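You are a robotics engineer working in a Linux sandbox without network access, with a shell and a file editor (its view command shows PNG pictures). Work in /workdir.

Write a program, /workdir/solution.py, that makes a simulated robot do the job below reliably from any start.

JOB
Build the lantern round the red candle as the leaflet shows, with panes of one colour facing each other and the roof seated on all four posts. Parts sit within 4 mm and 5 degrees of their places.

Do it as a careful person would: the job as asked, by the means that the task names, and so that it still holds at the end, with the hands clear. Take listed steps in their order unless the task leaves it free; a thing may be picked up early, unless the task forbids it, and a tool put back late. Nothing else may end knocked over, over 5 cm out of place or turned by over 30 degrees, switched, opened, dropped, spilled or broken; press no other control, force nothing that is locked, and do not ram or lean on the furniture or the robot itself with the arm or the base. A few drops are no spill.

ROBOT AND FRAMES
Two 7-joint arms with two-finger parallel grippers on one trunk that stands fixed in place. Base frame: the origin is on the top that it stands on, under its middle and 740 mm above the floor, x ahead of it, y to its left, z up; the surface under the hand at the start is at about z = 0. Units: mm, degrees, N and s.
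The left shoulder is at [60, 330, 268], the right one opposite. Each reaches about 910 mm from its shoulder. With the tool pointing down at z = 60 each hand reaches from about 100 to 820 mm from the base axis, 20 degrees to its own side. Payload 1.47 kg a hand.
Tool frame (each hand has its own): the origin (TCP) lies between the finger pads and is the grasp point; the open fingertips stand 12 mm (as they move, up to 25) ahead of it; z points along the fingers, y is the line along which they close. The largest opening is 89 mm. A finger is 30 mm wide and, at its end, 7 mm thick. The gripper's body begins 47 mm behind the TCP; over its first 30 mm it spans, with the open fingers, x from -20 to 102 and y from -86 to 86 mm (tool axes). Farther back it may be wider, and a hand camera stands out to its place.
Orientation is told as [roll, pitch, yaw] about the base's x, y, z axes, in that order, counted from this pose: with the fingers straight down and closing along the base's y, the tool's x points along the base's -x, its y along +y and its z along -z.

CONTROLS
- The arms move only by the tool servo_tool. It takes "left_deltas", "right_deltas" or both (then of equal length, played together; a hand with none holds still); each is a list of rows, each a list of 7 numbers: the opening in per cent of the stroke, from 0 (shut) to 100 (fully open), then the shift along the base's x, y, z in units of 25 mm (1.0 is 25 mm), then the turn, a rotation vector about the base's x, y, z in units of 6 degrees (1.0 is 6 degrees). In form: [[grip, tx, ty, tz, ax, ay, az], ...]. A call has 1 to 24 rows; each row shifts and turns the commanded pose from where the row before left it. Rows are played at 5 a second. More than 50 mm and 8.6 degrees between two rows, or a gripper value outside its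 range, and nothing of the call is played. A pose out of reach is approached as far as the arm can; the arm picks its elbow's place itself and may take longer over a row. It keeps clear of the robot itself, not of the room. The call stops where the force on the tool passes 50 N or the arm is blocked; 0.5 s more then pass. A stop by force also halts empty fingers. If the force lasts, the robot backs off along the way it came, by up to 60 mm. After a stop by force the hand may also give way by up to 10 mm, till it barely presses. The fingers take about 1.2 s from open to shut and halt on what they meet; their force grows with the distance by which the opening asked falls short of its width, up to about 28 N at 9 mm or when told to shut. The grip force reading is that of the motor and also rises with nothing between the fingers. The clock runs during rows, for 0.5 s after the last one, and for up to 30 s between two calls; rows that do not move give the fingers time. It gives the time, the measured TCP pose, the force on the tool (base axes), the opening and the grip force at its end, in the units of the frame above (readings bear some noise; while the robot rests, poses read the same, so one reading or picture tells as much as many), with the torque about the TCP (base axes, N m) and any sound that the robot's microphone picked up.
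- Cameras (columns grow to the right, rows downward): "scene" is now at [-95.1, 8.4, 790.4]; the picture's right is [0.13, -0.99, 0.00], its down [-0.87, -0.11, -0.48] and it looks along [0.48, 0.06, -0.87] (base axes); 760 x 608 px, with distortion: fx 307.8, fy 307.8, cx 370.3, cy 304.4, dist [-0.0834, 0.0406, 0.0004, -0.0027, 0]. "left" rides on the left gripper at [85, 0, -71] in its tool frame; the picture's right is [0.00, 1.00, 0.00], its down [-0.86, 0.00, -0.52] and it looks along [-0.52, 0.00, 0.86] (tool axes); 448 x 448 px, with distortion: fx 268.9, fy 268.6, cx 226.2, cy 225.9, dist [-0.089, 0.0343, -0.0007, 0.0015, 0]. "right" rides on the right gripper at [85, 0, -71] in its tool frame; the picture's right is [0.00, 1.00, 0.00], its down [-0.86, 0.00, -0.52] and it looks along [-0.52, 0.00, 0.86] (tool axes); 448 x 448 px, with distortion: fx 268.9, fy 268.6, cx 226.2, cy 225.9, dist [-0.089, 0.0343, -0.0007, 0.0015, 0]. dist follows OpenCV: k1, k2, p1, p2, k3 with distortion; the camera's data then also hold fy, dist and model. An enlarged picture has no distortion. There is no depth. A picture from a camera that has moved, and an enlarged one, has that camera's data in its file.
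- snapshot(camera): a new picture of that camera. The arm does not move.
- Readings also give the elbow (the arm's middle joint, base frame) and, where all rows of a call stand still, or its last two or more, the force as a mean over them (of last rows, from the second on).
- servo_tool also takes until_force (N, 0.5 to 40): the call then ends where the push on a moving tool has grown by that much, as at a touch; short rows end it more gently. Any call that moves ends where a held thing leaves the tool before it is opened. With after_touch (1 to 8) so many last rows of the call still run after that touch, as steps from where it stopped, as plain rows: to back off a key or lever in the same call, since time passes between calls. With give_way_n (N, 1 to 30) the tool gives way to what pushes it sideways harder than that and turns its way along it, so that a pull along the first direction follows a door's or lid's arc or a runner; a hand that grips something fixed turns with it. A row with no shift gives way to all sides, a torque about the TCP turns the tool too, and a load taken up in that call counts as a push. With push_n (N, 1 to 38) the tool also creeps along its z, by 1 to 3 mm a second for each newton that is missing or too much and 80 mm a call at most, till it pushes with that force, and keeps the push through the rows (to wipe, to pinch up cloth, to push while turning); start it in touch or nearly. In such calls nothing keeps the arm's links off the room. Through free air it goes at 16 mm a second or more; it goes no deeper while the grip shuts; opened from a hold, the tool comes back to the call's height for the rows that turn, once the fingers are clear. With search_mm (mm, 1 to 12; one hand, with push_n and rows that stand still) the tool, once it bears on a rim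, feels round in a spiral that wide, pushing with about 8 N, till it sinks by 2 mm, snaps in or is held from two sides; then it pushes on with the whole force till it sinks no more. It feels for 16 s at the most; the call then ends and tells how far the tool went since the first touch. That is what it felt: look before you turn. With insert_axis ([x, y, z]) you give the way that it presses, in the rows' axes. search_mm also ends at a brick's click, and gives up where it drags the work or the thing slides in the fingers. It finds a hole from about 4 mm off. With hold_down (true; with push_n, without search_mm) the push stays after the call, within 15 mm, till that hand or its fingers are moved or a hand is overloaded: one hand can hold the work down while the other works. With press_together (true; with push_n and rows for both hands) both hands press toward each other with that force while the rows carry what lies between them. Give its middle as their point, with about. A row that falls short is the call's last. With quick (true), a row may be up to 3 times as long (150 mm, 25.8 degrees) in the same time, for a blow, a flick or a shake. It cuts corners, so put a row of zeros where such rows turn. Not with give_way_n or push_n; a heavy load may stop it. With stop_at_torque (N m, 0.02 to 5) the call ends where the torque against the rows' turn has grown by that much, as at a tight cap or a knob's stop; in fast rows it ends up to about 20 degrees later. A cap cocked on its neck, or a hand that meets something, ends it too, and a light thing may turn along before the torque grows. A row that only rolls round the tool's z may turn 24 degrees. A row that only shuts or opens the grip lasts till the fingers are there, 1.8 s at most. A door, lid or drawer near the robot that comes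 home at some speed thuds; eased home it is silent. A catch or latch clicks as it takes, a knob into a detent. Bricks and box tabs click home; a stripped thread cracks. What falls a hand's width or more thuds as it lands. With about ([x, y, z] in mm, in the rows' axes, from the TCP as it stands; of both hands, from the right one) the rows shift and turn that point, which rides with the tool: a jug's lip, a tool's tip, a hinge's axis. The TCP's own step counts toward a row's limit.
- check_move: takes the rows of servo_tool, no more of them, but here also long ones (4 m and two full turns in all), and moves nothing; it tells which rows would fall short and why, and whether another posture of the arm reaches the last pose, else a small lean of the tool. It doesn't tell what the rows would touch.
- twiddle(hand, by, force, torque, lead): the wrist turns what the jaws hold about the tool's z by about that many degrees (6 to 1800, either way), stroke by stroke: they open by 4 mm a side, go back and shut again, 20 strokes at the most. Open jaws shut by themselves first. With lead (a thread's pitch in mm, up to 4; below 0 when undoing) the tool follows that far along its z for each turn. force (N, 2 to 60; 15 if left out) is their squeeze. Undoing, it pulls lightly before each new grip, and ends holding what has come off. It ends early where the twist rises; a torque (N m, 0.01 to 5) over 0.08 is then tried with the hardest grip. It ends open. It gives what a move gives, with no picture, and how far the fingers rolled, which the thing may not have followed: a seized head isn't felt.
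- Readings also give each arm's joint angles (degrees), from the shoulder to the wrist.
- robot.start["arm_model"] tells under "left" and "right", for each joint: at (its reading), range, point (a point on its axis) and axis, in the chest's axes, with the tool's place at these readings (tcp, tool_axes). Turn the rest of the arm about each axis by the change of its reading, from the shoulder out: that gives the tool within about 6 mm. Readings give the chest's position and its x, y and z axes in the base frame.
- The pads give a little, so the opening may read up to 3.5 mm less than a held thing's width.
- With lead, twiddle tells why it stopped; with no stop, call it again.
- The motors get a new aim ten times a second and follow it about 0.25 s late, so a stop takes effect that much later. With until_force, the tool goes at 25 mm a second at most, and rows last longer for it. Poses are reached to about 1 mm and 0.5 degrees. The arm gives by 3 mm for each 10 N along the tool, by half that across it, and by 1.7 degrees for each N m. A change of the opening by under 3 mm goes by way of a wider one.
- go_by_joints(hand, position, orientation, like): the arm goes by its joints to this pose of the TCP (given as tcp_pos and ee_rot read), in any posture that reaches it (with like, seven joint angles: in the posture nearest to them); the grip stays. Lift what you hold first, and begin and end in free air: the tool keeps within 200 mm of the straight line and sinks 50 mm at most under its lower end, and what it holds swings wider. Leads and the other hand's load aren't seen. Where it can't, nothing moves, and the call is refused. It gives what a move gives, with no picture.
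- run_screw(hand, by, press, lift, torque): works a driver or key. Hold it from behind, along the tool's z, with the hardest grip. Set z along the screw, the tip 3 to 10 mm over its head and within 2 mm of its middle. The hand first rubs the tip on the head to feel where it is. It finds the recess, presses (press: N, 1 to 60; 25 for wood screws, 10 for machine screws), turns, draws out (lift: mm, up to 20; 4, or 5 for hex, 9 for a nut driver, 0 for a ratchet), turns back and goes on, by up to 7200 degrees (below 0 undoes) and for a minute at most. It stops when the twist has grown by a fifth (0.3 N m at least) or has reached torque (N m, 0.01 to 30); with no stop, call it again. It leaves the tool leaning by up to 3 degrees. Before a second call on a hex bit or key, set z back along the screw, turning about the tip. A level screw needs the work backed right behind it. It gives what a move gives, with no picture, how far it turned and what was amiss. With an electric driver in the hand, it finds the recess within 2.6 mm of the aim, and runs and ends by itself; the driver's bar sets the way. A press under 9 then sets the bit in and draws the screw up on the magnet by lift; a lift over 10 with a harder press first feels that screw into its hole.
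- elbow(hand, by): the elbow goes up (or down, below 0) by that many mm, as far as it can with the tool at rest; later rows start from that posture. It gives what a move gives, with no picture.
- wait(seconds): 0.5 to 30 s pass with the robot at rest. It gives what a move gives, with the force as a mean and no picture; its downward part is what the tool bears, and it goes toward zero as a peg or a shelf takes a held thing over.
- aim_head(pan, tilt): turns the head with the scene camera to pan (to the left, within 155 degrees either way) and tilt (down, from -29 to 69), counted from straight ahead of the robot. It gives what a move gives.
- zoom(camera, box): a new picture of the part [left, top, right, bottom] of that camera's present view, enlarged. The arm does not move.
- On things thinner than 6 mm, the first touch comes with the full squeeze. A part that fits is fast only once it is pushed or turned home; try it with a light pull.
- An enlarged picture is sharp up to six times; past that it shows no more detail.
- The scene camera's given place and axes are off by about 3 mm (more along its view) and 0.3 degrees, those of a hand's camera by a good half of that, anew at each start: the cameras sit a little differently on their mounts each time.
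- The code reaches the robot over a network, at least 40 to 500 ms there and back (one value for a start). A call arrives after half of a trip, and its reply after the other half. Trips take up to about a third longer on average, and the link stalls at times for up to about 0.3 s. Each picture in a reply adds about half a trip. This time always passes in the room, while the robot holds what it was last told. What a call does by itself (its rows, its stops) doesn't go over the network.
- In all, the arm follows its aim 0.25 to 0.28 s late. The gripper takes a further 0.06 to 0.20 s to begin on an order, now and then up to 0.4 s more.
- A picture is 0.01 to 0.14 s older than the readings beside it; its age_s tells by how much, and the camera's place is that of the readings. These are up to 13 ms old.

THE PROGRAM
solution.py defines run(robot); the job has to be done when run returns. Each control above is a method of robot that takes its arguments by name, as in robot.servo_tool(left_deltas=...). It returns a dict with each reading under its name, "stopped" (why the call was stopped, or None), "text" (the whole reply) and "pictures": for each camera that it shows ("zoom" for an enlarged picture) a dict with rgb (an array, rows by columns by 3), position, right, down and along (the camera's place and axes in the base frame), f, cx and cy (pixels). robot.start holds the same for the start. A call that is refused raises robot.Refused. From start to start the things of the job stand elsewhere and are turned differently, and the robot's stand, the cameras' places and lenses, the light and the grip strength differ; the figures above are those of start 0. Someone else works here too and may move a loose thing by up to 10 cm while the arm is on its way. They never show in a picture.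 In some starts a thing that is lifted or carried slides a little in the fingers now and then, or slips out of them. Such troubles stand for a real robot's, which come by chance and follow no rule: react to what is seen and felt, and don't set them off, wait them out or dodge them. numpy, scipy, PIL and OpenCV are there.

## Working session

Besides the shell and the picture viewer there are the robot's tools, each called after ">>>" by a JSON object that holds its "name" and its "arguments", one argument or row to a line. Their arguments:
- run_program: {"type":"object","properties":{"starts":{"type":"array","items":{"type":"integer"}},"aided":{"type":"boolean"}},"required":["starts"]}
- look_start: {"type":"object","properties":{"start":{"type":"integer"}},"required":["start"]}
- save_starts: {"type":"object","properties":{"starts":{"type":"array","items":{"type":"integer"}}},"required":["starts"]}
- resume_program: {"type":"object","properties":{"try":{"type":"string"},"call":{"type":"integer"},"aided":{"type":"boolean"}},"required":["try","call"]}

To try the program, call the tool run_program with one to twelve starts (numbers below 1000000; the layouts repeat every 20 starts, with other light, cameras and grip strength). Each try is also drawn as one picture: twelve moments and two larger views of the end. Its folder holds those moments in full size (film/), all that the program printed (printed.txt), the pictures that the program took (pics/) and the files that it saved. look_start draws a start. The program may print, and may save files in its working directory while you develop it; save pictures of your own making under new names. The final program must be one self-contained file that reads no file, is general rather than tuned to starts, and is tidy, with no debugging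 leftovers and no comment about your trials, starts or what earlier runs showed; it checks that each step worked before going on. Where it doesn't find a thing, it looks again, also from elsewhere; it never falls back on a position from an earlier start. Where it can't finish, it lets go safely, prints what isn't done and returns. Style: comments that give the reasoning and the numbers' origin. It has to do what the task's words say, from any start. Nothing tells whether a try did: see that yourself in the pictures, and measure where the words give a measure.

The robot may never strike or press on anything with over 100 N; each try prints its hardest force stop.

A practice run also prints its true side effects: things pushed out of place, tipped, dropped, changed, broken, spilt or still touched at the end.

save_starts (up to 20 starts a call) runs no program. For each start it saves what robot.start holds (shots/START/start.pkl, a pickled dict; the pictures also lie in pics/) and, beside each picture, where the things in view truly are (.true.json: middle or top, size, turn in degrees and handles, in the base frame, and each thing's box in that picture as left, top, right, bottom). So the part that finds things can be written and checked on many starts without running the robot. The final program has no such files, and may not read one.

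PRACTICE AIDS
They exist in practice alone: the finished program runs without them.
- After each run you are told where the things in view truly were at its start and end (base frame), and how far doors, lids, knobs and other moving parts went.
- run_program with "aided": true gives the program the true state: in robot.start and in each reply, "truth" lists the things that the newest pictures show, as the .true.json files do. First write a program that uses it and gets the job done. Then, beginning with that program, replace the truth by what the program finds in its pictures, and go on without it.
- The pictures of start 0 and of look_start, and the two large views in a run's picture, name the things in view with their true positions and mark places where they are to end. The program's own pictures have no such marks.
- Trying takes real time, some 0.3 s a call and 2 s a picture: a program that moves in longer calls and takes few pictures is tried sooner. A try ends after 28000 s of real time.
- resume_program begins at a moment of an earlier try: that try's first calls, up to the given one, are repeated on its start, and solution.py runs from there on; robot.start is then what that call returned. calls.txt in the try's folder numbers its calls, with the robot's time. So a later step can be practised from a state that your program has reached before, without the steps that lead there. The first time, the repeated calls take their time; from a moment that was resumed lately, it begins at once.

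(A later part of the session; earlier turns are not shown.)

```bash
        arm = min(self.arms, key=lambda a: abs(a.bearing(rack)[1] - 380))
        self.use(arm)
        self.watch(arm, self.in_rack(POST, slot), 260, ahead=45)
        self.refresh(arm, POST_RACK, 5)
        source = self.sight_post(arm, self.in_rack(POST, slot), 2)
        if source is None:
            raise Trouble("no post to be made out in its block")
        corners = [corner for corner in range(4) if corner not in self.posts]
        plan, target = self.plan(POST, upright(source), [self.post_place(c) for c in corners],
                                 (0, 90, 180, 270))
        corner = min(corners, key=lambda c: apart(self.post_place(c), target))
        arm = plan.arm

        def sight():
            nonlocal source
            seen = self.sight_post(arm, source, 2.5)
            if seen is None or abs(wrap(yaw_of(seen) - yaw_of(source))) > 20:
                raise Moved(POST_RACK)
            source = seen
            return seen

        self.take(arm, POST, plan.pick, sight)
        self.stock[POST].remove(slot)
        self.bring(arm, plan.place, FOOT_TOP)
        for _ in range(4):
            self.check_hold(arm)
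            self.refresh(arm, FOOT)
            goal = self.post_place(corner)
            self.align(arm, goal, SOCKET_DEPTH + 12)
            if self.enter(arm, [0, 0, -POST_LENGTH], at_height(goal, FOOT_TOP), (0.5, 0.5)):
                self.set_down(arm, goal)
                self.posts[corner] = inv(self.foot) @ goal
                return
            arm.shift_to(arm.aim + Z * 15)
        raise Trouble("the post doesn't go into its socket")

    def pane_colour(self, view, T):
        """Amber or frosted, by the tint of a pane's top edge."""
        points = apply(T, [[x, 0, 0] for x in np.linspace(-38, 38, 20)])
        points = points[view.shows(points)]
        hue, strength, _ = view.tint(view.sample(view.rgb, view.project(points)[None])[0])
        return "amber" if np.median(strength * np.cos(np.radians(hue - 55))) > 0.3 else "frosted"

    def sight_pane(self, arm, guess, view=None):
        """The pose of a pane that stands in a slot, where it may lean by 2 degrees, or None."""
        view = view or arm.look(around(PANE, guess, 10))
        fits = [fit(PANE, guess @ pose(-Z * 110) @ turn(X, lean) @ pose(Z * 110), [view],
                    (1, 0.8, 0.5, 0.5, 0.3, 0.7)) for lean in (-2.2, 0, 2.2)]
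        return max(fits, key=lambda f: f.support), view

    def place_pane(self, colour, sides):
        rack = self.where[PANE_RACK] if PANE_RACK in self.where else self.find(PANE_RACK)
        arm = min(self.arms, key=lambda a: abs(a.bearing(rack)[1] - 380))
        self.use(arm)
        self.watch(arm, rack, 260, ahead=30)
        self.refresh(arm, PANE_RACK, 5)
        view = arm.look(np.vstack([around(PANE, self.in_rack(PANE, s), 8) for s in PANE_SLOTS]))
        for slot in self.stock[PANE]:
            found, _ = self.sight_pane(arm, self.in_rack(PANE, slot), view)
            if found.support > 0.4 and self.pane_colour(view, found.pose) == colour:
                break
        else:
            raise Trouble(f"no {colour} pane to be made out in its block")
        targets = [self.pane_place(side) @ pose(yaw=flip) for side in sides for flip in (0, 180)]
        plan, target = self.plan(PANE, self.in_rack(PANE, slot), targets, (0, 180))
        side = min(sides, key=lambda s: apart(self.pane_place(s), target))
        arm = plan.arm

        def sight():
            self.refresh(arm, PANE_RACK)
            return self.in_rack(PANE, slot)

        self.take(arm, PANE, plan.pick, sight)
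        self.stock[PANE].remove(slot)
        self.bring(arm, plan.place, POST_TOP)
        for _ in range(4):
            self.check_hold(arm)
            self.refresh(arm, FOOT)
            if self.thread_pane(arm, side):
                self.set_down(arm, self.pane_goal)
                self.panes[side] = colour
                return
            arm.shift_to(arm.aim + Z * 25, stride=SLOW)
        raise Trouble(f"the {colour} pane doesn't go into its grooves")

    def measure_post(self, arm, corner):
        """Where the top of a post in the lantern is: it has half a millimetre of play."""
        guess = self.post_place(corner)
        blockers = self.built(but=corner) + (arm.shape.placed(arm.part(), 1) if arm.shape else [])
        view = arm.look(apply(guess, CORNERS * 16))
        found = fit(POST, guess, [view], (1, 1, 0.3, 0.4, 0.4, 1.5), blockers)
        if found.support < 0.45:
            raise Trouble("a post isn't standing in its socket")
        self.posts[corner] = inv(self.foot) @ found.pose
        return found.pose

    def thread_pane(self, arm, side):
        """Gets both lower corners of the held pane into their grooves. It is held aslant, so that
        one corner enters first; that post then gives way, which makes room for the other."""
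        ends = [apply(self.measure_post(arm, side), GROOVE_FLOOR * X),
                apply(self.measure_post(arm, (side + 1) % 4), GROOVE_FLOOR * Y)]
        if (ends[1] - ends[0]) @ arm.part()[:3, 0] < 0:
            ends.reverse()
        along = ends[1] - ends[0]
        yaw = np.degrees(np.arctan2(along[1], along[0]))
        first, second = (pose([*end[:2], POST_TOP], yaw) for end in ends)
        low, high = ([x * PANE_WIDTH / 2, 0, -PANE_HEIGHT] for x in (-1, 1))
        slant = first @ pose(1.6 * X) @ turn(Y, -5) @ pose(-np.array(low))
        self.align(arm, slant, 12)
        if not self.enter(arm, low, first @ pose(1.6 * X), (1.4, 0.5)):
            return False
        if not self.enter(arm, high, second @ pose(-1.8 * X), (1.4, 0.5)):
            return False
        middle = (ends[0] + ends[1]) / 2
        self.pane_goal = pose([*middle[:2], FOOT_TOP + PANE_HEIGHT], yaw)
        self.align(arm, self.pane_goal, POST_TOP - FOOT_TOP - 12)
        return True

    def place_roof(self):
        source = self.where[ROOF] if ROOF in self.where else self.find(ROOF)
        plan, target = self.plan(ROOF, source, [self.roof_place() @ pose(yaw=yaw)
                                                for yaw in (0, 90, 180, 270)], (0, 90, 180, 270))
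        arm = plan.arm
        self.watch(arm, self.foot, 290, ahead=60)
        self.refresh(arm, FOOT)
        for corner in range(4):
            self.measure_post(arm, corner)

        def sight():
            self.refresh(arm, ROOF, 5)
            return self.where[ROOF]

        self.take(arm, ROOF, plan.pick, sight)
        self.bring(arm, plan.place, POST_TOP)
        for _ in range(4):
            self.check_hold(arm)
            self.refresh(arm, FOOT)
            middle = np.mean([at(T) for T in self.posts.values()], 0) * [1, 1, 0]
            goal = nearest_alike(self.roof_place() @ pose(middle), arm.part(), 90)
            self.align(arm, goal, ROOF_SOCKET_DEPTH + 10)
            if self.enter(arm, [0, 0, -ROOF_HEIGHT], at_height(goal, POST_TOP), (1.0, 1.0)):
                self.set_down(arm, goal)
                self.roof = True
                return
            arm.shift_to(arm.aim + Z * 15)
        raise Trouble("the roof doesn't go onto the posts")

    def build(self):
        self.find(FOOT)
        for shape in (CANDLE, POST_RACK, PANE_RACK, ROOF):
            found = self.recognise(shape, self.overview, self.scene)
            if found is not None:
                self.where[shape] = found
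        for arm in self.arms[::-1]:
            self.calibrate(arm)
        self.place_candle()
        for _ in range(4):
            self.place_post()
        for colour in ("amber", "frosted"):
            self.place_pane(colour, [s for s in range(4) if s not in self.panes])
            self.place_pane(colour, [(s + 2) % 4 for s in self.panes if self.panes[s] == colour])
        self.place_roof()
        for arm in list(self.busy):
            self.park(arm)


class Moved(Trouble):
    def __init__(self, shape):
        super().__init__(f"the {NAMES[shape]} isn't where it was")
        self.shape = shape


def run(robot):
    Builder(robot).build()
E
cat > dev/hooks.py <<'E'


# ======== dev hooks ========
import traceback as _tb, sys as _sys, pickle as _pk
np.set_printoptions(precision=2, suppress=True, linewidth=200)
_G = {'t': 0, 'n': 0, 'truth': None}
def _log(*a): print('[%3d %5.0f]' % (_G['n'], _G['t']), *a)
class _Spy:
    def __init__(s, r): s.r = r; s.start = r.start; s.Refused = r.Refused
    def __getattr__(s, name):
        f = getattr(s.r, name)
        def g(**k):
            r = f(**k); _G['n'] += 1; _G['t'] = r.get('t', _G['t']); _G['truth'] = r.get('truth')
            if name == 'check_move' and 'fall short' in r['text']: _log('  chk', r['text'][:170].replace('hand would fall short', '').replace('(1 is at the shoulder)', ''))
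            if r.get('stopped') and 'as much as was asked' not in r['stopped']: _log('STOP', r['stopped'][:120])
            for l in r.get('text', '').split('\n'):
                if 'sound' in l or 'heard' in l or 'thud' in l: _log('SOUND', l)
            return r
        return g
_fit0 = fit
_NM = {**NAMES}
def fit(shape, guess, views, spread, blockers=()):
    r = _fit0(shape, guess, views, spread, blockers)
    who = _sys._getframe(1).f_code.co_name
    _log('  fit', who, _NM.get(shape, '?'), 's%.2f n%d' % (r.support, r.count), 'd', unstep(inv(guess) @ r.pose), 'at', at(r.pose).round(1), '%.1f' % yaw_of(r.pose))
    try:
        ims = []
        for v in views:
            im = np.ascontiguousarray(v.rgb.clip(0, 255).astype(np.uint8)[:, :, ::-1]); e = Edges(shape, r.pose, v, blockers, np.zeros(6))
            if e.count:
                off, cl = e.nearest(1.2)
                for p, o, c, s in zip(e.pixel, off, cl, e.scale):
                    cv2.circle(im, tuple(int(round(x)) for x in p), 1, (0, 255, 0) if abs(o) < .7 + .12 * s and c > .25 else (255, 0, 255), -1)
            ims.append(cv2.resize(im, (448 * im.shape[1] // im.shape[0], 448)))
        _G['k'] = _G.get('k', 0) + 1
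        cv2.imwrite('fit_%03d_%03d_%s_%s.jpg' % (_G['n'], _G['k'], who, _NM.get(shape, 'x').replace(' ', '')), np.hstack(ims), [cv2.IMWRITE_JPEG_QUALITY, 80])
    except Exception: _tb.print_exc()
    return r
_cal0 = calibrate
def calibrate(s, f):
    r = _cal0(s, f); _log('CAL', len(s), unstep(r[0]), at(r[1]), '%.2f misfit %.1f' % (yaw_of(r[1]), r[2])); return r
_miss0 = Search.missed
def _missed(s, o): _log('  miss', o); _miss0(s, o)
Search.missed = _missed
def _wrap(cls, name, after=None):
    if not hasattr(cls, name): return
    f = getattr(cls, name)
    def g(s, *a, **k):
        if after is None: _log('>>', name, *[x for x in a if isinstance(x, (str, int, list))])
        r = f(s, *a, **k)
        if after: after(s, r, *a, **k)
        return r
    setattr(cls, name, g)
for _n in ('place_candle', 'place_post', 'place_pane', 'place_roof', 'find', 'aim_head', 'recover', 'inspect', 'stand_up'): _wrap(Builder, _n)
_wrap(Builder, 'enter', lambda s, r, arm, tip, hole, *a, **k: _log('  enter', r, apply(inv(hole) @ arm.part(), tip), 'F', arm.force))
_wrap(Builder, 'check_hold', lambda s, r, arm, *a, **k: _log('  hold', unstep(arm.hold @ pose(yaw=-90 * round(yaw_of(arm.hold) / 90))), 'w', arm.width))
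_wrap(Builder, 'plan', lambda s, r, *a, **k: _log('  plan', r[0].arm.side, at(r[0].pick.pose).round(), round(r[0].pick.yaw), at(r[0].place.pose).round(), round(r[0].place.yaw)))
_lg = Builder.let_go
def _letgo(s, arm, *a, **k):
    if arm.shape: _log('  let go', _NM[arm.shape], 'top at', at(arm.part()), 'on foot', at(inv(s.foot) @ arm.part()), 'tilt %.1f' % tilt_of(arm.part()), 'F', arm.force)
    return _lg(s, arm, *a, **k)
Builder.let_go = _letgo
_run0 = run
def run(robot):
    import io, contextlib
    buf = io.StringIO()
    try:
        with contextlib.redirect_stdout(buf):
            try: _run0(_Spy(robot))
            except Exception: print(_tb.format_exc()[-900:])
            _log('END')
    finally:
        open('log.txt', 'w').write(buf.getvalue())
        L = buf.getvalue().split('\n')
        print('\n'.join([l[:150] for l in L if not l.startswith('[') or any(w in l for w in ('STOP', 'SOUND', 'END'))][-14:]))
E
cat > dev/build.sh <<'E'
#!/bin/bash
cd /workdir; cat src/[0-9]*.py > solution.py
if [ "$1" = dev ]; then cat dev/hooks.py >> solution.py; fi
if [ -n "$2" ]; then cat $2 >> solution.py; fi
python3 -m py_compile solution.py && wc -l solution.py
E
chmod +x dev/build.sh; dev/build.sh dev; python3 dev/t_spot.py | cut -c1-170 | sed -n '5p;15p;20p'; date
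```

```text
1449 solution.py
 4  | #0  3  0 s0.92 0.27/0.14/0.15/0.18/0.12/0.17/0.13/0.06 | #0  2  0 s0.80  (hid 1) | #0  7 -0 s0.65 0.20/0.45 | #2  7  1 s0.48 0.55/0.21 8.3s
14  | #0  1  0 s0.93 0.16/0.20/0.33/0.15/0.15/0.07/0.10/0.23 | #0  2 -0 s0.95  | #0  4  4 s0.69 0.09 | #0  1 -0 s0.94 0.26/0.58 | #0  3 -1 s0.86 0.60/0.21 7.3s
19  | #0  2  0 s0.95 0.17/0.13/0.09/0.21/0.05/0.12/0.15 | #0  4 -0 s0.82  | #0  3 -2 s0.59 0.06/0.12 | #0  4 -0 s0.85 0.25/0.55 | #0  3  0 s0.86 0.54/0.19 3.6s
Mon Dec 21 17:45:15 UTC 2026
```

>>> {"name": "run_program", "arguments": {
  "starts": [11],
  "aided": true
}}

```text
start 11: the program ran to its end; ended at 95 s after 76 calls; force stops 0; side effects: none; picture: runs/009_start11/film.png
truly, at the start (base frame, mm): lantern foot middle [342.0, 32.0, 12.0], turned 77.0 degrees; pillar candle middle [210.0, 29.0, 40.0], turned -71.0 degrees; grooved post middle [432.0, 367.0, 83.0], turned 71.0 degrees; grooved post middle [414.0, 315.0, 83.0], turned 161.0 degrees; grooved post middle [397.0, 263.0, 83.0], turned -19.0 degrees; grooved post middle [379.0, 211.0, 83.0], turned 161.0 degrees; amber pane middle [462.0, -178.0, 68.0], turned -3.0 degrees; frosted pane middle [460.0, -222.0, 68.0], turned -3.0 degrees; amber pane middle [456.0, -310.0, 68.0], turned -3.0 degrees; frosted pane middle [458.0, -262.0, 68.0], turned -3.0 degrees; lantern roof middle [196.0, -191.0, 33.0], turned -54.0 degrees; pane block middle [459.0, -242.0, 15.0], turned -93.0 degrees; post block middle [405.0, 289.0, 15.0], turned -109.0 degrees; leaflet middle [601.0, 82.0, 133.0], turned -91.0 degrees; wooden lid middle [638.0, 420.0, 79.0], turned -96.0 degrees; candle middle [638.0, 420.0, 40.0], turned -96.0 degrees
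truly, at the end (base frame, mm): lantern foot middle [342.0, 32.0, 12.0], turned 77.0 degrees; pillar candle middle [210.0, 29.0, 40.0], turned -71.0 degrees; grooved post middle [432.0, 367.0, 83.0], turned 71.0 degrees; grooved post middle [414.0, 315.0, 83.0], turned 161.0 degrees; grooved post middle [397.0, 263.0, 83.0], turned -19.0 degrees; grooved post middle [379.0, 211.0, 83.0], turned 161.0 degrees; amber pane middle [462.0, -178.0, 68.0], turned -3.0 degrees; frosted pane middle [460.0, -222.0, 68.0], turned -3.0 degrees; amber pane middle [456.0, -310.0, 68.0], turned -3.0 degrees; frosted pane middle [458.0, -262.0, 68.0], turned -3.0 degrees; lantern roof middle [196.0, -191.0, 33.0], turned -54.0 degrees; post block middle [405.0, 289.0, 15.0], turned -109.0 degrees; pane block middle [459.0, -242.0, 15.0], turned -93.0 degrees; leaflet middle [601.0, 82.0, 133.0], turned -91.0 degrees; wooden lid middle [638.0, 420.0, 79.0], turned -96.0 degrees
  File "solution.py", line 1178, in place_candle
    self.take(arm, CANDLE, plan.pick, sight)
    ~~~~~~~~~^^^^^^^^^^^^^^^^^^^^^^^^^^^^^^^
  File "solution.py", line 1059, in take
    part = sight()
  File "solution.py", line 1175, in sight
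    self.refresh(arm, CANDLE, 5)
    ~~~~~~~~~~~~^^^^^^^^^^^^^^^^
  File "solution.py", line 975, in refresh
    raise Moved(shape)
<run_path>.Moved: the candle isn't where it was

[ 76    95] END
```

```bash
cd /workdir && ls -la . src dev runs && wc -l src/*.py dev/*.py && cat dev/build.sh
```

```text
.:
total 108
drwxr-xr-x  9 agent agent  4096 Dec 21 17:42 .
drwxr-xr-x 22 root  root   4096 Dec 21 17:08 ..
drwxr-xr-x  2 agent agent  4096 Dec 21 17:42 __pycache__
drwxr-xr-x  2 agent agent  4096 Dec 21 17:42 dev
drwxr-xr-x  2 agent agent  4096 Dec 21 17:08 pics
drwxr-xr-x 11 agent agent  4096 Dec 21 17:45 runs
drwxr-xr-x 22 agent agent  4096 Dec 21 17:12 shots
-rw-r--r--  1 agent agent 68370 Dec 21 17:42 solution.py
drwxr-xr-x  2 agent agent  4096 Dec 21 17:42 src
drwxr-xr-x  3 agent agent  4096 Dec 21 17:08 start0

dev:
total 7372
drwxr-xr-x 2 agent agent    4096 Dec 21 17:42 .
drwxr-xr-x 9 agent agent    4096 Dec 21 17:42 ..
-rw-r--r-- 1 agent agent   64325 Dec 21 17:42 _all.py
-rw-r--r-- 1 agent agent 1370623 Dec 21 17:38 a.png
-rw-r--r-- 1 agent agent 1150566 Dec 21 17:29 b.png
-rw-r--r-- 1 agent agent     880 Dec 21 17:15 bp.py
-rwxr-xr-x 1 agent agent     219 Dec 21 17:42 build.sh
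-rw-r--r-- 1 agent agent    1878 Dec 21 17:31 col.py
-rw-r--r-- 1 agent agent    1634 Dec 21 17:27 exp.py
-rw-r--r-- 1 agent agent    3216 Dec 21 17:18 fit0.py
-rw-r--r-- 1 agent agent    4045 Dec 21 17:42 hooks.py
-rw-r--r-- 1 agent agent     865 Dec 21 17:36 lib.py
-rw-r--r-- 1 agent agent     606 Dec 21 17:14 mont.py
-rw-r--r-- 1 agent agent    1015 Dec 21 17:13 sheet.py
-rw-r--r-- 1 agent agent 2461959 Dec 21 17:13 sheet0.png
-rw-r--r-- 1 agent agent 2439347 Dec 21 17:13 sheet1.png
-rw-r--r-- 1 agent agent    1164 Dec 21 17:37 t1.py
-rw-r--r-- 1 agent agent     954 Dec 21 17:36 t_spot.py

runs:
total 44
drwxr-xr-x 11 agent agent 4096 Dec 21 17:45 .
drwxr-xr-x  9 agent agent 4096 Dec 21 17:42 ..
drwxr-xr-x  3 agent agent 4096 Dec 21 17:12 002_start1
drwxr-xr-x  4 agent agent 4096 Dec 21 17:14 003_start0
drwxr-xr-x  4 agent agent 4096 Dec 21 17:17 004_start0
drwxr-xr-x  4 agent agent 4096 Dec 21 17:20 005_start0
drwxr-xr-x  4 agent agent 4096 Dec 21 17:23 006_start1
drwxr-xr-x  4 agent agent 4096 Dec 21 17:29 007_start2
drwxr-xr-x  4 agent agent 4096 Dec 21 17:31 008_start2
drwxr-xr-x  4 agent agent 4096 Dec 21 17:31 008_start8
drwxr-xr-x  4 agent agent 4096 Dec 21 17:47 009_start11

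src:
total 80
drwxr-xr-x 2 agent agent  4096 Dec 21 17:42 .
drwxr-xr-x 9 agent agent  4096 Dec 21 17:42 ..
-rw-r--r-- 1 agent agent  3112 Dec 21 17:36 10_geometry.py
-rw-r--r-- 1 agent agent  5230 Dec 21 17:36 20_parts.py
-rw-r--r-- 1 agent agent 17209 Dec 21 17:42 30_vision.py
-rw-r--r-- 1 agent agent 10284 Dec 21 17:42 40_arm.py
-rw-r--r-- 1 agent agent 28490 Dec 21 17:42 50_build.py
   122 src/10_geometry.py
   118 src/20_parts.py
   317 src/30_vision.py
   213 src/40_arm.py
   604 src/50_build.py
  1374 dev/_all.py
    14 dev/bp.py
    18 dev/col.py
    28 dev/exp.py
    50 dev/fit0.py
    75 dev/hooks.py
    17 dev/lib.py
    12 dev/mont.py
    19 dev/sheet.py
    17 dev/t1.py
    15 dev/t_spot.py
  3013 total
#!/bin/bash
cd /workdir; cat src/[0-9]*.py > solution.py
if [ "$1" = dev ]; then cat dev/hooks.py >> solution.py; fi
if [ -n "$2" ]; then cat $2 >> solution.py; fi
python3 -m py_compile solution.py && wc -l solution.py
```

```bash
cd /workdir && cat src/10_geometry.py src/20_parts.py
```

```text
import itertools
from collections import namedtuple

import cv2
import numpy as np
from scipy import ndimage
from scipy.optimize import least_squares
from scipy.spatial.transform import Rotation

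# ----------------------------------------------------------------------------------------------
# Poses are 4 x 4 matrices; lengths are in mm, angles in degrees.
# ----------------------------------------------------------------------------------------------

X, Y, Z = np.eye(3)


def pose(position=(0, 0, 0), yaw=0.0):
    c, s = np.cos(np.radians(yaw)), np.sin(np.radians(yaw))
    T = np.eye(4)
    T[:2, :2] = [[c, -s], [s, c]]
    T[:3, 3] = position
    return T


def step(d):
    """The pose for six numbers: a shift and a rotation vector."""
    T = pose(d[:3])
    T[:3, :3] = Rotation.from_rotvec(np.asarray(d[3:], float), degrees=True).as_matrix()
    return T


def unstep(T):
    return np.r_[T[:3, 3], Rotation.from_matrix(T[:3, :3]).as_rotvec(degrees=True)]


def turn(axis, angle):
    return step(np.r_[0, 0, 0, np.asarray(axis) * angle])


def inv(T):
    return np.linalg.inv(T)


def apply(T, points):
    return np.asarray(points, float) @ T[:3, :3].T + T[:3, 3]


def at(T):
    return T[:3, 3].copy()


def shifted(T, shift):
    return pose(shift) @ T


def at_height(T, z):
    return shifted(T, Z * (z - T[2, 3]))


def norm(v):
    return np.linalg.norm(v, axis=-1)


def unit(v):
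    return v / (norm(v)[..., None] + 1e-12)


def wrap(angle, period=360.0):
    return (angle + period / 2) % period - period / 2


def yaw_of(T):
    """The turn about the vertical that is left when the tilt is taken out."""
    return np.degrees(np.arctan2(T[1, 0] - T[0, 1], T[0, 0] + T[1, 1]))


def tilt_of(T):
    return np.degrees(np.arccos(np.clip(T[2, 2], -1, 1)))


def upright(T):
    return pose(at(T), yaw_of(T))


def apart(A, B):
    """The distance between two poses, seen from above."""
    return norm(at(A)[:2] - at(B)[:2])


CORNERS = np.array(list(itertools.product((-1, 1), repeat=3)), float)


class Box(namedtuple("Box", "frame half")):
    @staticmethod
    def between(low, high):
        low, high = np.array(low, float), np.array(high, float)
        return Box(pose((low + high) / 2), abs(high - low) / 2)

    def moved(self, T):
        return Box(T @ self.frame, self.half)

    def grown(self, margin):
        return Box(self.frame, self.half + margin)

    def corners(self):
        return apply(self.frame, CORNERS * self.half)

    def distance(self, points):
        """From points to the box; below zero inside it."""
        over = abs(apply(inv(self.frame), points)) - self.half
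        return norm(np.maximum(over, 0)) + np.minimum(over.max(-1), 0)

    def hides(self, eye, points):
        """Which points the box hides from the eye."""
        local = inv(self.frame)
        origin = apply(local, eye)
        ray = apply(local, points) - origin + 1e-9
        a, b = (-self.half - origin) / ray, (self.half - origin) / ray
        enter, leave = np.minimum(a, b).max(1), np.maximum(a, b).min(1)
        return (enter < leave) & (enter < 1) & (leave > 0)


# ----------------------------------------------------------------------------------------------
# The kit. All sizes were measured on the parts in enlarged pictures.
# ----------------------------------------------------------------------------------------------

FOOT_TOP = 24.0
SOCKET = 48.0            # from the foot's middle to a socket's, along either side
SOCKET_DEPTH = 18.0
RECESS_DEPTH = 8.0
CANDLE_HEIGHT = 70.0
POST_LENGTH = 150.0
POST_TOP = FOOT_TOP - SOCKET_DEPTH + POST_LENGTH
GROOVE_FLOOR = 5.0       # from a post's axis; grooves are 4 mm wide and 4 mm deep
PANE_WIDTH, PANE_HEIGHT = 85.0, 120.0
ROOF_HEIGHT = 65.0
ROOF_SOCKET_DEPTH = 8.0
RACK_TOP, RACK_FLOOR = 30.0, 8.0
POST_HOLES = (-82.5, -27.5, 27.5, 82.5)
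PANE_SLOTS = (-63.0, -21.0, 21.0, 63.0)


def rectangle(a, b, middle=(0, 0)):
    return np.array([(a, -b), (a, b), (-a, b), (-a, -b)], float) + middle


def circle(radius):
    angle = np.radians(np.arange(0, 360, 7.5))
    return radius * np.c_[np.cos(angle), np.sin(angle)]


class Shape:
    """A part as a camera sees it: points on its edges, and the solids that fill its outline."""

    def __init__(self, paint, spacing, period=360):
        self.paint, self.spacing, self.period = paint, spacing, period
        self.samples = np.zeros((0, 14))   # point, tangent, both faces' normals, bevel, smooth
        self.solids = []                   # corner points of convex pieces
        self.boxes = []                    # the same pieces, roughly, for hiding and clearance
        self.load = []                     # room where other parts may stand on it

    def edge(self, p, q, a, b, bevel=0.0, smooth=False, spacing=None):
        """An edge from p to q between faces with normals a and b. A smooth one belongs to a
        curved face and shows only where it is the outline."""
        p, q = np.array(p, float), np.array(q, float)
        count = max(1, round(norm(q - p) / (spacing or self.spacing)))
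        rows = [np.r_[p + (q - p) * (i + 0.5) / count, unit(q - p), a, b, bevel, smooth]
                for i in range(count)]
        self.samples = np.vstack([self.samples, rows])
        return self

    def prism(self, outline, low, high, bevel=0.0, rim_spacing=None):
        for before, p, q in zip(np.roll(outline, 1, 0), outline, np.roll(outline, -1, 0)):
            side, last = (unit(np.cross([*d, 0], Z)) for d in (q - p, p - before))
            self.edge([*p, high], [*q, high], side, Z, bevel, spacing=rim_spacing)
            self.edge([*p, low], [*q, low], side, -Z, bevel, spacing=rim_spacing)
            smooth = side @ last > 0.9
            self.edge([*p, low], [*p, high], side, last, 0 if smooth else bevel, smooth)
        self.solids.append(np.array([[*p, z] for p in outline for z in (low, high)]))
        self.boxes.append(Box.between([*outline.min(0), low], [*outline.max(0), high]))
        return self

    def pocket(self, outline, z):
        """The rim of a hole in a top face."""
        for p, q in zip(outline, np.roll(outline, -1, 0)):
            self.edge([*p, z], [*q, z], unit(np.cross(Z, [*(q - p), 0])), Z, spacing=3.5)
        return self

    def placed(self, T, margin=0.0):
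        return [box.moved(T).grown(margin) for box in self.boxes]

    def corners(self, T):
        return apply(T, np.vstack(self.solids))


def make_foot():
    shape = Shape("dark", 4, period=90).prism(rectangle(66, 66), 0, FOOT_TOP)
    for middle in rectangle(SOCKET, SOCKET):
        shape.pocket(rectangle(9.5, 9.5, middle), FOOT_TOP)
    return shape.pocket(circle(26), FOOT_TOP)


def make_roof():
    shape = Shape("copper", 4, period=90).prism(rectangle(66, 66), -ROOF_HEIGHT, -53, bevel=0.8)
    shape.prism(circle(14), -24, -3)
    shape.solids.append(np.r_[np.c_[rectangle(62, 62), [-53] * 4],
                              np.c_[rectangle(17, 17), [-25] * 4]])
    shape.boxes.append(Box.between([-40, -40, -53], [40, 40, -38]))
    return shape


def make_rack(a, b, holes, height):
    shape = Shape("wood", 5, period=180).prism(rectangle(a, b), 0, RACK_TOP, bevel=1.0)
    shape.load = [Box.between([x - holes[1], -holes[2], RACK_TOP], [x + holes[1], holes[2], height])
                  for x in holes[0]]
    return shape


def make_groove():
    """The edges that a groove in its +x face adds to a post."""
    shape = Shape(None, 0.6)
    shape.edge([GROOVE_FLOOR, -1.4, 0], [GROOVE_FLOOR, 1.4, 0], X, Z)
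    for side in (-1, 1):
        shape.edge([5.6, 2 * side, 0], [8.0, 2 * side, 0], -side * Y, Z)
    return shape


# The foot and the racks have their origin under their middle. Parts that get carried have it in
# the middle of their top, where the fingers hold them. A post's grooves face its +x and +y; a
# pane's width runs along its x.
FOOT = make_foot()
POST_RACK = make_rack(110, 35, (POST_HOLES, 11, 11), RACK_FLOOR + POST_LENGTH)
PANE_RACK = make_rack(90, 55, (PANE_SLOTS, 5, 44), RACK_FLOOR + PANE_HEIGHT)
CANDLE = Shape("red", 4, period=1).prism(circle(25), -CANDLE_HEIGHT, 0, bevel=1.0)
POST = Shape("wood", 5, period=90).prism(rectangle(9, 9), -POST_LENGTH, 0, 0.6, rim_spacing=1.2)
PANE = Shape(None, 4, period=180).prism(rectangle(PANE_WIDTH / 2, 1.5), -PANE_HEIGHT, 0)
ROOF = make_roof()
GROOVE = make_groove()
```

```bash
cd /workdir && cat src/30_vision.py
```

```text
# ----------------------------------------------------------------------------------------------
# Seeing: colour finds a part roughly, its edges give the pose.
# ----------------------------------------------------------------------------------------------

class Lens:
    """A camera's geometry. `mount` corrects its stated pose; `blockers` are boxes known to stand
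    in its way."""

    def __init__(self, picture, mount=np.eye(4), blockers=()):
        self.stated = pose(picture["position"])
        axes = np.array([picture["right"], picture["down"], picture["along"]], float).T
        self.stated[:3, :3] = Rotation.from_matrix(axes).as_matrix()
        self.frame = self.stated @ mount
        self.focal = np.array([picture["f"], picture.get("fy", picture["f"])], float)
        self.centre = np.array([picture["cx"], picture["cy"]], float)
        self.dist = np.array(picture.get("dist", np.zeros(5)), float)
        self.size = np.array(np.shape(picture["rgb"])[1::-1])
        self.blockers = list(blockers)

    def project(self, points):
        q = apply(inv(self.frame), points)
        x, y = np.moveaxis(np.clip(q[..., :2] / np.maximum(q[..., 2:], 1.0), -3, 3), -1, 0)
        k1, k2, p1, p2, k3 = self.dist
        r2 = x * x + y * y
        radial = 1 + r2 * (k1 + r2 * (k2 + r2 * k3))
        bent = np.stack([x * radial + 2 * p1 * x * y + p2 * (r2 + 2 * x * x),
                         y * radial + 2 * p2 * x * y + p1 * (r2 + 2 * y * y)], -1)
        return bent * self.focal + self.centre

    def point_at(self, pixel, z):
        """Where the line of sight through a pixel reaches the height z; None if it doesn't."""
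        flat = ((np.asarray(pixel, float) - self.centre) / self.focal).reshape(1, 1, 2)
        ray = self.frame[:3, :3] @ [*cv2.undistortPoints(flat, np.eye(3), self.dist).ravel(), 1]
        if ray[2] > -0.2 or z > self.frame[2, 3]:
            return None
        return at(self.frame) + ray * (z - self.frame[2, 3]) / ray[2]

    def shows(self, points, blockers=(), border=3):
        pixels = self.project(points)
        seen = ((pixels > border) & (pixels < self.size - 1 - border)).all(1)
        for box in [*self.blockers, *blockers]:
            seen &= ~box.hides(at(self.frame), points)
        return seen

    def box_round(self, points):
        """A zoom box that holds the points, with the picture's proportions. Beyond six times a
        zoom shows no more."""
        pixels = self.project(points).clip(0, self.size)
        share = np.clip(((np.ptp(pixels, axis=0) + 8) / self.size).max(), 1 / 6, 1)
        size = self.size * share
        corner = ((pixels.min(0) + pixels.max(0) - size) / 2).clip(0, self.size - size)
        return [int(n) for n in (*corner, *(corner + size))]


class View(Lens):
    """A picture. `white` is the table's colour in its camera."""

    def __init__(self, picture, mount=np.eye(4), blockers=(), white=None):
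        super().__init__(picture, mount, blockers)
        self.rgb = cv2.GaussianBlur(np.asarray(picture["rgb"], np.float32), (0, 0), 0.7)
        self.white = self.table_colour() if white is None else white
        self.masks = {}

    def sample(self, image, pixels):
        pixels = pixels.astype(np.float32)
        return cv2.remap(image, pixels[..., 0], pixels[..., 1], cv2.INTER_LINEAR,
                         borderMode=cv2.BORDER_REPLICATE)

    def table_colour(self):
        """The light grey table is most of what lies in front of the robot."""
        grid = np.mgrid[0:600:12, -500:500:12, 0:1].reshape(3, -1).T
        grid = grid[self.shows(grid)]
        colours = self.sample(self.rgb, self.project(grid)[None])[0] if len(grid) > 200 \
            else self.rgb[::4, ::4].reshape(-1, 3)
        grey = colours[np.ptp(colours, axis=1) < 0.25 * colours.max(1)]
        return np.median(grey[grey.sum(1) >= np.median(grey.sum(1))], 0)

    def tint(self, rgb):
        """Hue, saturation and brightness against the table. They come from the logarithms of
        red to green and green to blue, which shade and exposure leave alone."""
        r, g, b = np.moveaxis((rgb + 2) / self.white, -1, 0)
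        warm, yellow = np.log(r / g), np.log(g / b)
        return np.degrees(np.arctan2(yellow, warm)), np.hypot(warm, yellow), (r + g + b) / 3

    def mask(self, paint):
        """Where a paint shows. Measured hue and saturation: candle 0 and 0.6 to 1, roof 39 and
        0.7, wood 55 and 0.4, amber pane 44 and 0.3; the foot is 0.4 times as bright as the table."""
        if not self.masks:
            hue, strength, light = self.tint(self.rgb)
            self.masks = {
                "red": (abs(hue) < 18) & (strength > 0.4),
                "copper": (abs(hue - 37) < 11) & (strength > 0.5),
                "wood": (abs(hue - 59) < 13) & (strength > 0.22),
                "amber": (abs(hue - 47) < 17) & (strength > 0.15) & (strength < 0.5),
                "dark": (light < 0.6) & ((strength < 0.15) | (abs(wrap(hue + 125)) < 60)),
            }
        return self.masks[paint].astype(np.float32)


def outline(view, solids, origin, size):
    """Convex solids drawn into a window of the picture."""
    image = np.zeros(size[::-1], np.uint8)
    for corners in solids:
        pixels = np.round((view.project(corners) - origin) * 8).astype(np.int32)
        cv2.fillConvexPoly(image, cv2.convexHull(pixels), 1, shift=3)
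    return image


def overlap(view, mask, shape, T, slack):
    """Slides the part's outline over a mask by up to `slack` mm. Gives the best score (the share
    of paint inside less that in a band around it, 1 at best) and the pose there."""
    middle = shape.corners(T).mean(0)
    scale = view.focal[0] / max(apply(inv(view.frame), middle)[2], 50)
    band, play = max(2, round(9 * scale)), round(slack * scale)
    pixels = view.project(shape.corners(T))
    origin = np.floor(pixels.min(0)).astype(int) - band - 1
    size = np.ceil(pixels.max(0)).astype(int) + band + 2 - origin
    if size.max() > view.size.max():
        return 0.0, T
    inside = outline(view, [apply(T, s) for s in shape.solids], origin, size)
    load = outline(view, [box.moved(T).corners() for box in shape.load], origin, size)
    ring = cv2.dilate(inside, np.ones((2 * band + 1,) * 2, np.uint8)) * (1 - inside) * (1 - load)
    inside = inside * (1 - 0.7 * load)
    template = np.float32(inside / max(inside.sum(), 1) - ring / max(ring.sum(), 1))
    window = cv2.warpAffine(mask, np.float32(np.c_[np.eye(2), play - origin]),
                            tuple(int(n) for n in size + 2 * play))
    _, score, _, best = cv2.minMaxLoc(cv2.matchTemplate(window, template, cv2.TM_CCORR))
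    moved = view.point_at(view.project(middle) + best - play, middle[2])
    return (0.0, T) if moved is None else (score, shifted(T, moved - middle))


def seeds(view, mask, z, extent):
    """Places to start from: the middle of each patch of paint, and a grid over those that are
    so large that the part may have run together with something else."""
    _, labels, stats, centres = cv2.connectedComponentsWithStats(
        cv2.morphologyEx(mask.astype(np.uint8), cv2.MORPH_CLOSE, np.ones((3, 3), np.uint8)))
    grid = np.mgrid[-200:750:60, -700:701:60, 0:1].reshape(3, -1).T + Z * z
    grid = grid[view.shows(grid)]
    under = labels[tuple(view.project(grid).round().astype(int).T[::-1])]
    for label in range(1, len(stats)):
        area, seed = stats[label, cv2.CC_STAT_AREA], view.point_at(centres[label], z)
        far = norm(seed - at(view.frame)) if seed is not None else 1000
        share = area * (far / view.focal[0]) ** 2 / extent[:2].prod()
        if share > 2.5:
            yield from grid[under == label][::1 + (under == label).sum() // 60]
        if 0.1 < share < 12 and seed is not None and -250 < seed[0] < 800 and abs(seed[1]) < 750:
            yield seed


def spot(view, shape, rest, paint=None, least=0.35):
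    """Rough poses where the paint has the outline of the part, the likeliest first. `rest` is
    its pose when it lies at the origin with no turn."""
    mask = view.mask(paint or shape.paint)
    corners = shape.corners(rest)
    middle, extent = corners.mean(0), np.ptp(corners, axis=0)
    period = shape.period if tilt_of(rest) < 1 else 180
    found = []
    for seed in seeds(view, mask, middle[2], extent):
        score, T = max((overlap(view, mask, shape, pose(seed, yaw) @ shifted(rest, -middle), 70)
                        for yaw in np.arange(0, period, 10)), key=lambda r: r[0])
        if score < 0.6 * least:
            continue
        for change in (6, 3, 1.5):
            pivot = pose(shape.corners(T).mean(0))
            score, T = max((overlap(view, mask, shape, pivot @ pose(yaw=a) @ inv(pivot) @ T, 12)
                            for a in (0, -change, change)), key=lambda r: r[0])
        if score > least:
            found.append((score, T))
    found.sort(key=lambda r: -r[0])
    return [T for i, (_, T) in enumerate(found) if all(apart(T, U) > 15 for _, U in found[:i])]


class Edges:
    """The edges that a part at a pose should show in a view, and the picture across each."""

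    STEP = 0.5           # pixels between samples across an edge
    FAINT = 0.02         # contrast per pixel that counts half; the grain is a fifth of it

    def __init__(self, shape, T, view, blockers, spread):
        point, tangent, a, b = np.split(shape.samples[:, :12], 4, axis=1)
        bevel, smooth = shape.samples[:, 12:13], shape.samples[:, 13] > 0
        sight = unit(apply(inv(T), at(view.frame)) - point)
        faces = np.c_[(sight * a).sum(1), (sight * b).sum(1)]
        rim = faces.min(1) <= 0
        out = unit(np.cross(tangent, sight))
        out *= np.where((out * (a + b)).sum(1) < 0, -1, 1)[:, None]
        # A rounded edge shows its outline a little inside the sharp one.
        point = point + bevel * (np.where(rim[:, None], out, unit(a + b)) - a - b)
        keep = (faces.max(1) > 0) & (rim | ~smooth) & view.shows(apply(T, point), blockers)
        if len(shape.boxes) > 1:
            for box in shape.placed(T, -4.5):
                keep &= ~box.hides(at(view.frame), apply(T, point))
        self.count = keep.sum()
        if not self.count:
            return
        point, tangent, out, rim = point[keep], tangent[keep], out[keep], rim[keep]
        self.pixel = view.project(apply(T, point))
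        along = unit(view.project(apply(T, point + 0.1 * tangent)) - self.pixel)
        outward = view.project(apply(T, point + out)) - self.pixel
        self.normal = np.c_[-along[:, 1], along[:, 0]]
        self.normal *= np.where((outward * self.normal).sum(1) < 0, -1, 1)[:, None]
        self.scale = norm(outward)
        # How far each edge moves across itself for a step in each of the six pose numbers.
        self.slope = np.stack([((view.project(apply(T @ step(d), point)) - self.pixel)
                                * self.normal).sum(1) * 20 for d in np.eye(6) / 20], 1)
        reach = int(np.clip(2.5 * norm(self.slope * spread).max() + 5, 0, 110))
        self.offsets = np.arange(-reach, reach + 0.1, self.STEP)
        line = self.pixel[:, None] + self.normal[:, None] * self.offsets[None, :, None]
        colour = np.mean([view.sample(view.rgb, line + along[:, None] * d) for d in (-1, 0, 1)], 0)
        change = norm(ndimage.gaussian_filter1d(colour, 1.2, axis=1, order=1)) / self.STEP / 1.73
        before, after = np.roll(change, 1, 1), np.roll(change, -1, 1)
        self.where = self.offsets + self.STEP * np.clip(
            (after - before) / (2 * (2 * change - before - after) + 1e-9), -0.5, 0.5)
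        contrast = change / (colour.mean(2) + 20)
        self.weight = contrast ** 2 / (contrast ** 2 + self.FAINT ** 2)
        self.weight *= (change > before) & (change >= after)
        # The weak echo that sharpening leaves beside a strong edge is no edge.
        self.weight *= change > 0.3 * ndimage.maximum_filter1d(change, 17, axis=1)
        self.weight *= ((line > 0) & (line < view.size - 1)).all(2)
        if shape.paint:
            painted = view.sample(view.mask(shape.paint), line)
            inner = np.maximum(np.roll(painted, 4, 1), np.roll(painted, 7, 1))
            outer = np.roll(painted, -6, 1)
            self.weight *= (0.15 + 0.85 * inner) * np.where(rim[:, None], 1 - 0.35 * outer,
                                                            0.3 + 0.35 * outer)

    def scores(self, steps, width):
        """How well the edges agree with the picture for many small changes of the pose."""
        cells = 2 * round(width / self.STEP / 2) + 1
        field = ndimage.maximum_filter1d(self.weight, cells, axis=1, mode="constant")
        field = ndimage.uniform_filter1d(field, cells, axis=1, mode="constant")
        index = np.round((steps @ self.slope.T - self.offsets[0]) / self.STEP).astype(int)
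        return field[np.arange(self.count), index.clip(0, len(self.offsets) - 1)].sum(1)

    def nearest(self, width):
        """For each point: how far off its edge in the picture is, and how clear."""
        best = (self.weight * np.exp(-0.5 * (self.offsets / width) ** 2)).argmax(1)
        rows = np.arange(self.count)
        return self.where[rows, best], self.weight[rows, best]


# support: the share of the expected edge points that were found; cov: of the six pose numbers.
Fit = namedtuple("Fit", "pose support count cov")


def fit(shape, guess, views, spread, blockers=()):
    """The pose near `guess` at which the part's edges lie on those in the pictures. `spread` says
    how far each of the six pose numbers (in the part's own axes) may be off; 0 holds it fixed."""
    spread = np.maximum(np.array(spread, float), 1e-4)

    def measure(T, reach):
        return [e for e in (Edges(shape, T, v, blockers, reach) for v in views) if e.count]

    # Parallel edges make many false matches, so the whole range is sampled first, and then ever
    # closer round the best samples.
    edges = measure(guess, spread)
    if not edges:
        return Fit(guess, 0.0, 0, np.diag(spread ** 2))
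    random = np.random.default_rng(0)
    best = np.zeros((1, 6))
    for share in (1, 0.4, 0.2, 0.1, 0.05):
        steps = best[random.integers(len(best), size=2000)]
        steps = np.r_[best, steps + random.normal(size=steps.shape) * spread * share]
        score = sum(e.scores(steps, max(1.5, 0.3 * share * np.median(norm(e.slope * spread))))
                    for e in edges) - ((steps / spread) ** 2).sum(1) / 4
        best = steps[np.argsort(-score)[:30]]
    T = guess @ step(best[0])
    for width in (3, 2, 1.2, 1.2):
        edges = measure(T, 0 * spread)
        if not edges:
            return Fit(guess, 0.0, 0, np.diag(spread ** 2))
        off, clear = np.concatenate([e.nearest(width) for e in edges], 1)
        slope = np.vstack([e.slope for e in edges])
        slack = 0.7 + 0.12 * np.concatenate([e.scale for e in edges])
        change, drift = np.zeros(6), unstep(inv(guess) @ T)
        for _ in range(5):
            rest = (off - slope @ change) / slack
            # Neighbouring points share their errors, so each counts for less than it might.
            weight = 2 * clear / slack ** 2 / (1 + (rest * 1.8 / width) ** 2) ** 2
            cov = inv(slope.T @ (slope * weight[:, None]) + np.diag(spread ** -2))
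            change = cov @ (slope.T @ (weight * off) - drift / spread ** 2)
        T = T @ step(change)
    return Fit(T, np.mean((abs(rest) < 1) & (clear > 0.25)), len(rest), cov)


def groove_turn(post, views, blockers=()):
    """The post's pose, turned so that its grooves face +x and +y; None if the notches in its top
    aren't plain to see."""
    marks = np.zeros(4)
    for side in range(4):
        found = [Edges(GROOVE, post @ pose(yaw=90 * side), v, blockers, np.zeros(6)) for v in views]
        clear = [clear * (abs(off) < 1 + 0.4 * e.scale)
                 for e in found if e.count for off, clear in [e.nearest(1 + 0.4 * e.scale.mean())]]
        marks[side] = np.concatenate(clear).mean() if clear else 0
    pairs = marks + np.roll(marks, -1)
    second, first = np.argsort(pairs)[-2:]
    return post @ pose(yaw=90 * first) if pairs[first] - pairs[second] > 0.2 else None


def calibrate(sightings, foot):
    """The correction to a hand camera's stated pose that lets all its sightings (view, fit) of
    the foot agree on one foot flat on the table. Gives it, the foot and the worst misfit."""
    # Readings of the hand's place are good to 0.15 mm; the mount is off by 2 mm and 0.2 degrees.
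    jitter = np.diag(np.square([0.15, 0.15, 0.2, 0.04, 0.04, 0.04]))
    mount_spread = np.array([2, 2, 2, 0.25, 0.25, 0.25])
    whiten = [inv(np.linalg.cholesky(found.cov + jitter)) for _, found in sightings]

    def misfits(p):
        place = pose([p[0], p[1], 0], p[2])
        return np.array([w @ unstep(inv(view.stated @ step(p[3:]) @ inv(view.frame) @ found.pose)
                                    @ place) for (view, found), w in zip(sightings, whiten)])

    p = least_squares(lambda p: np.r_[misfits(p).ravel(), p[3:] / mount_spread],
                      np.r_[at(foot)[:2], yaw_of(foot), np.zeros(6)], loss="soft_l1", f_scale=2).x
    return step(p[3:]), pose([p[0], p[1], 0], p[2]), abs(misfits(p)).max()
```

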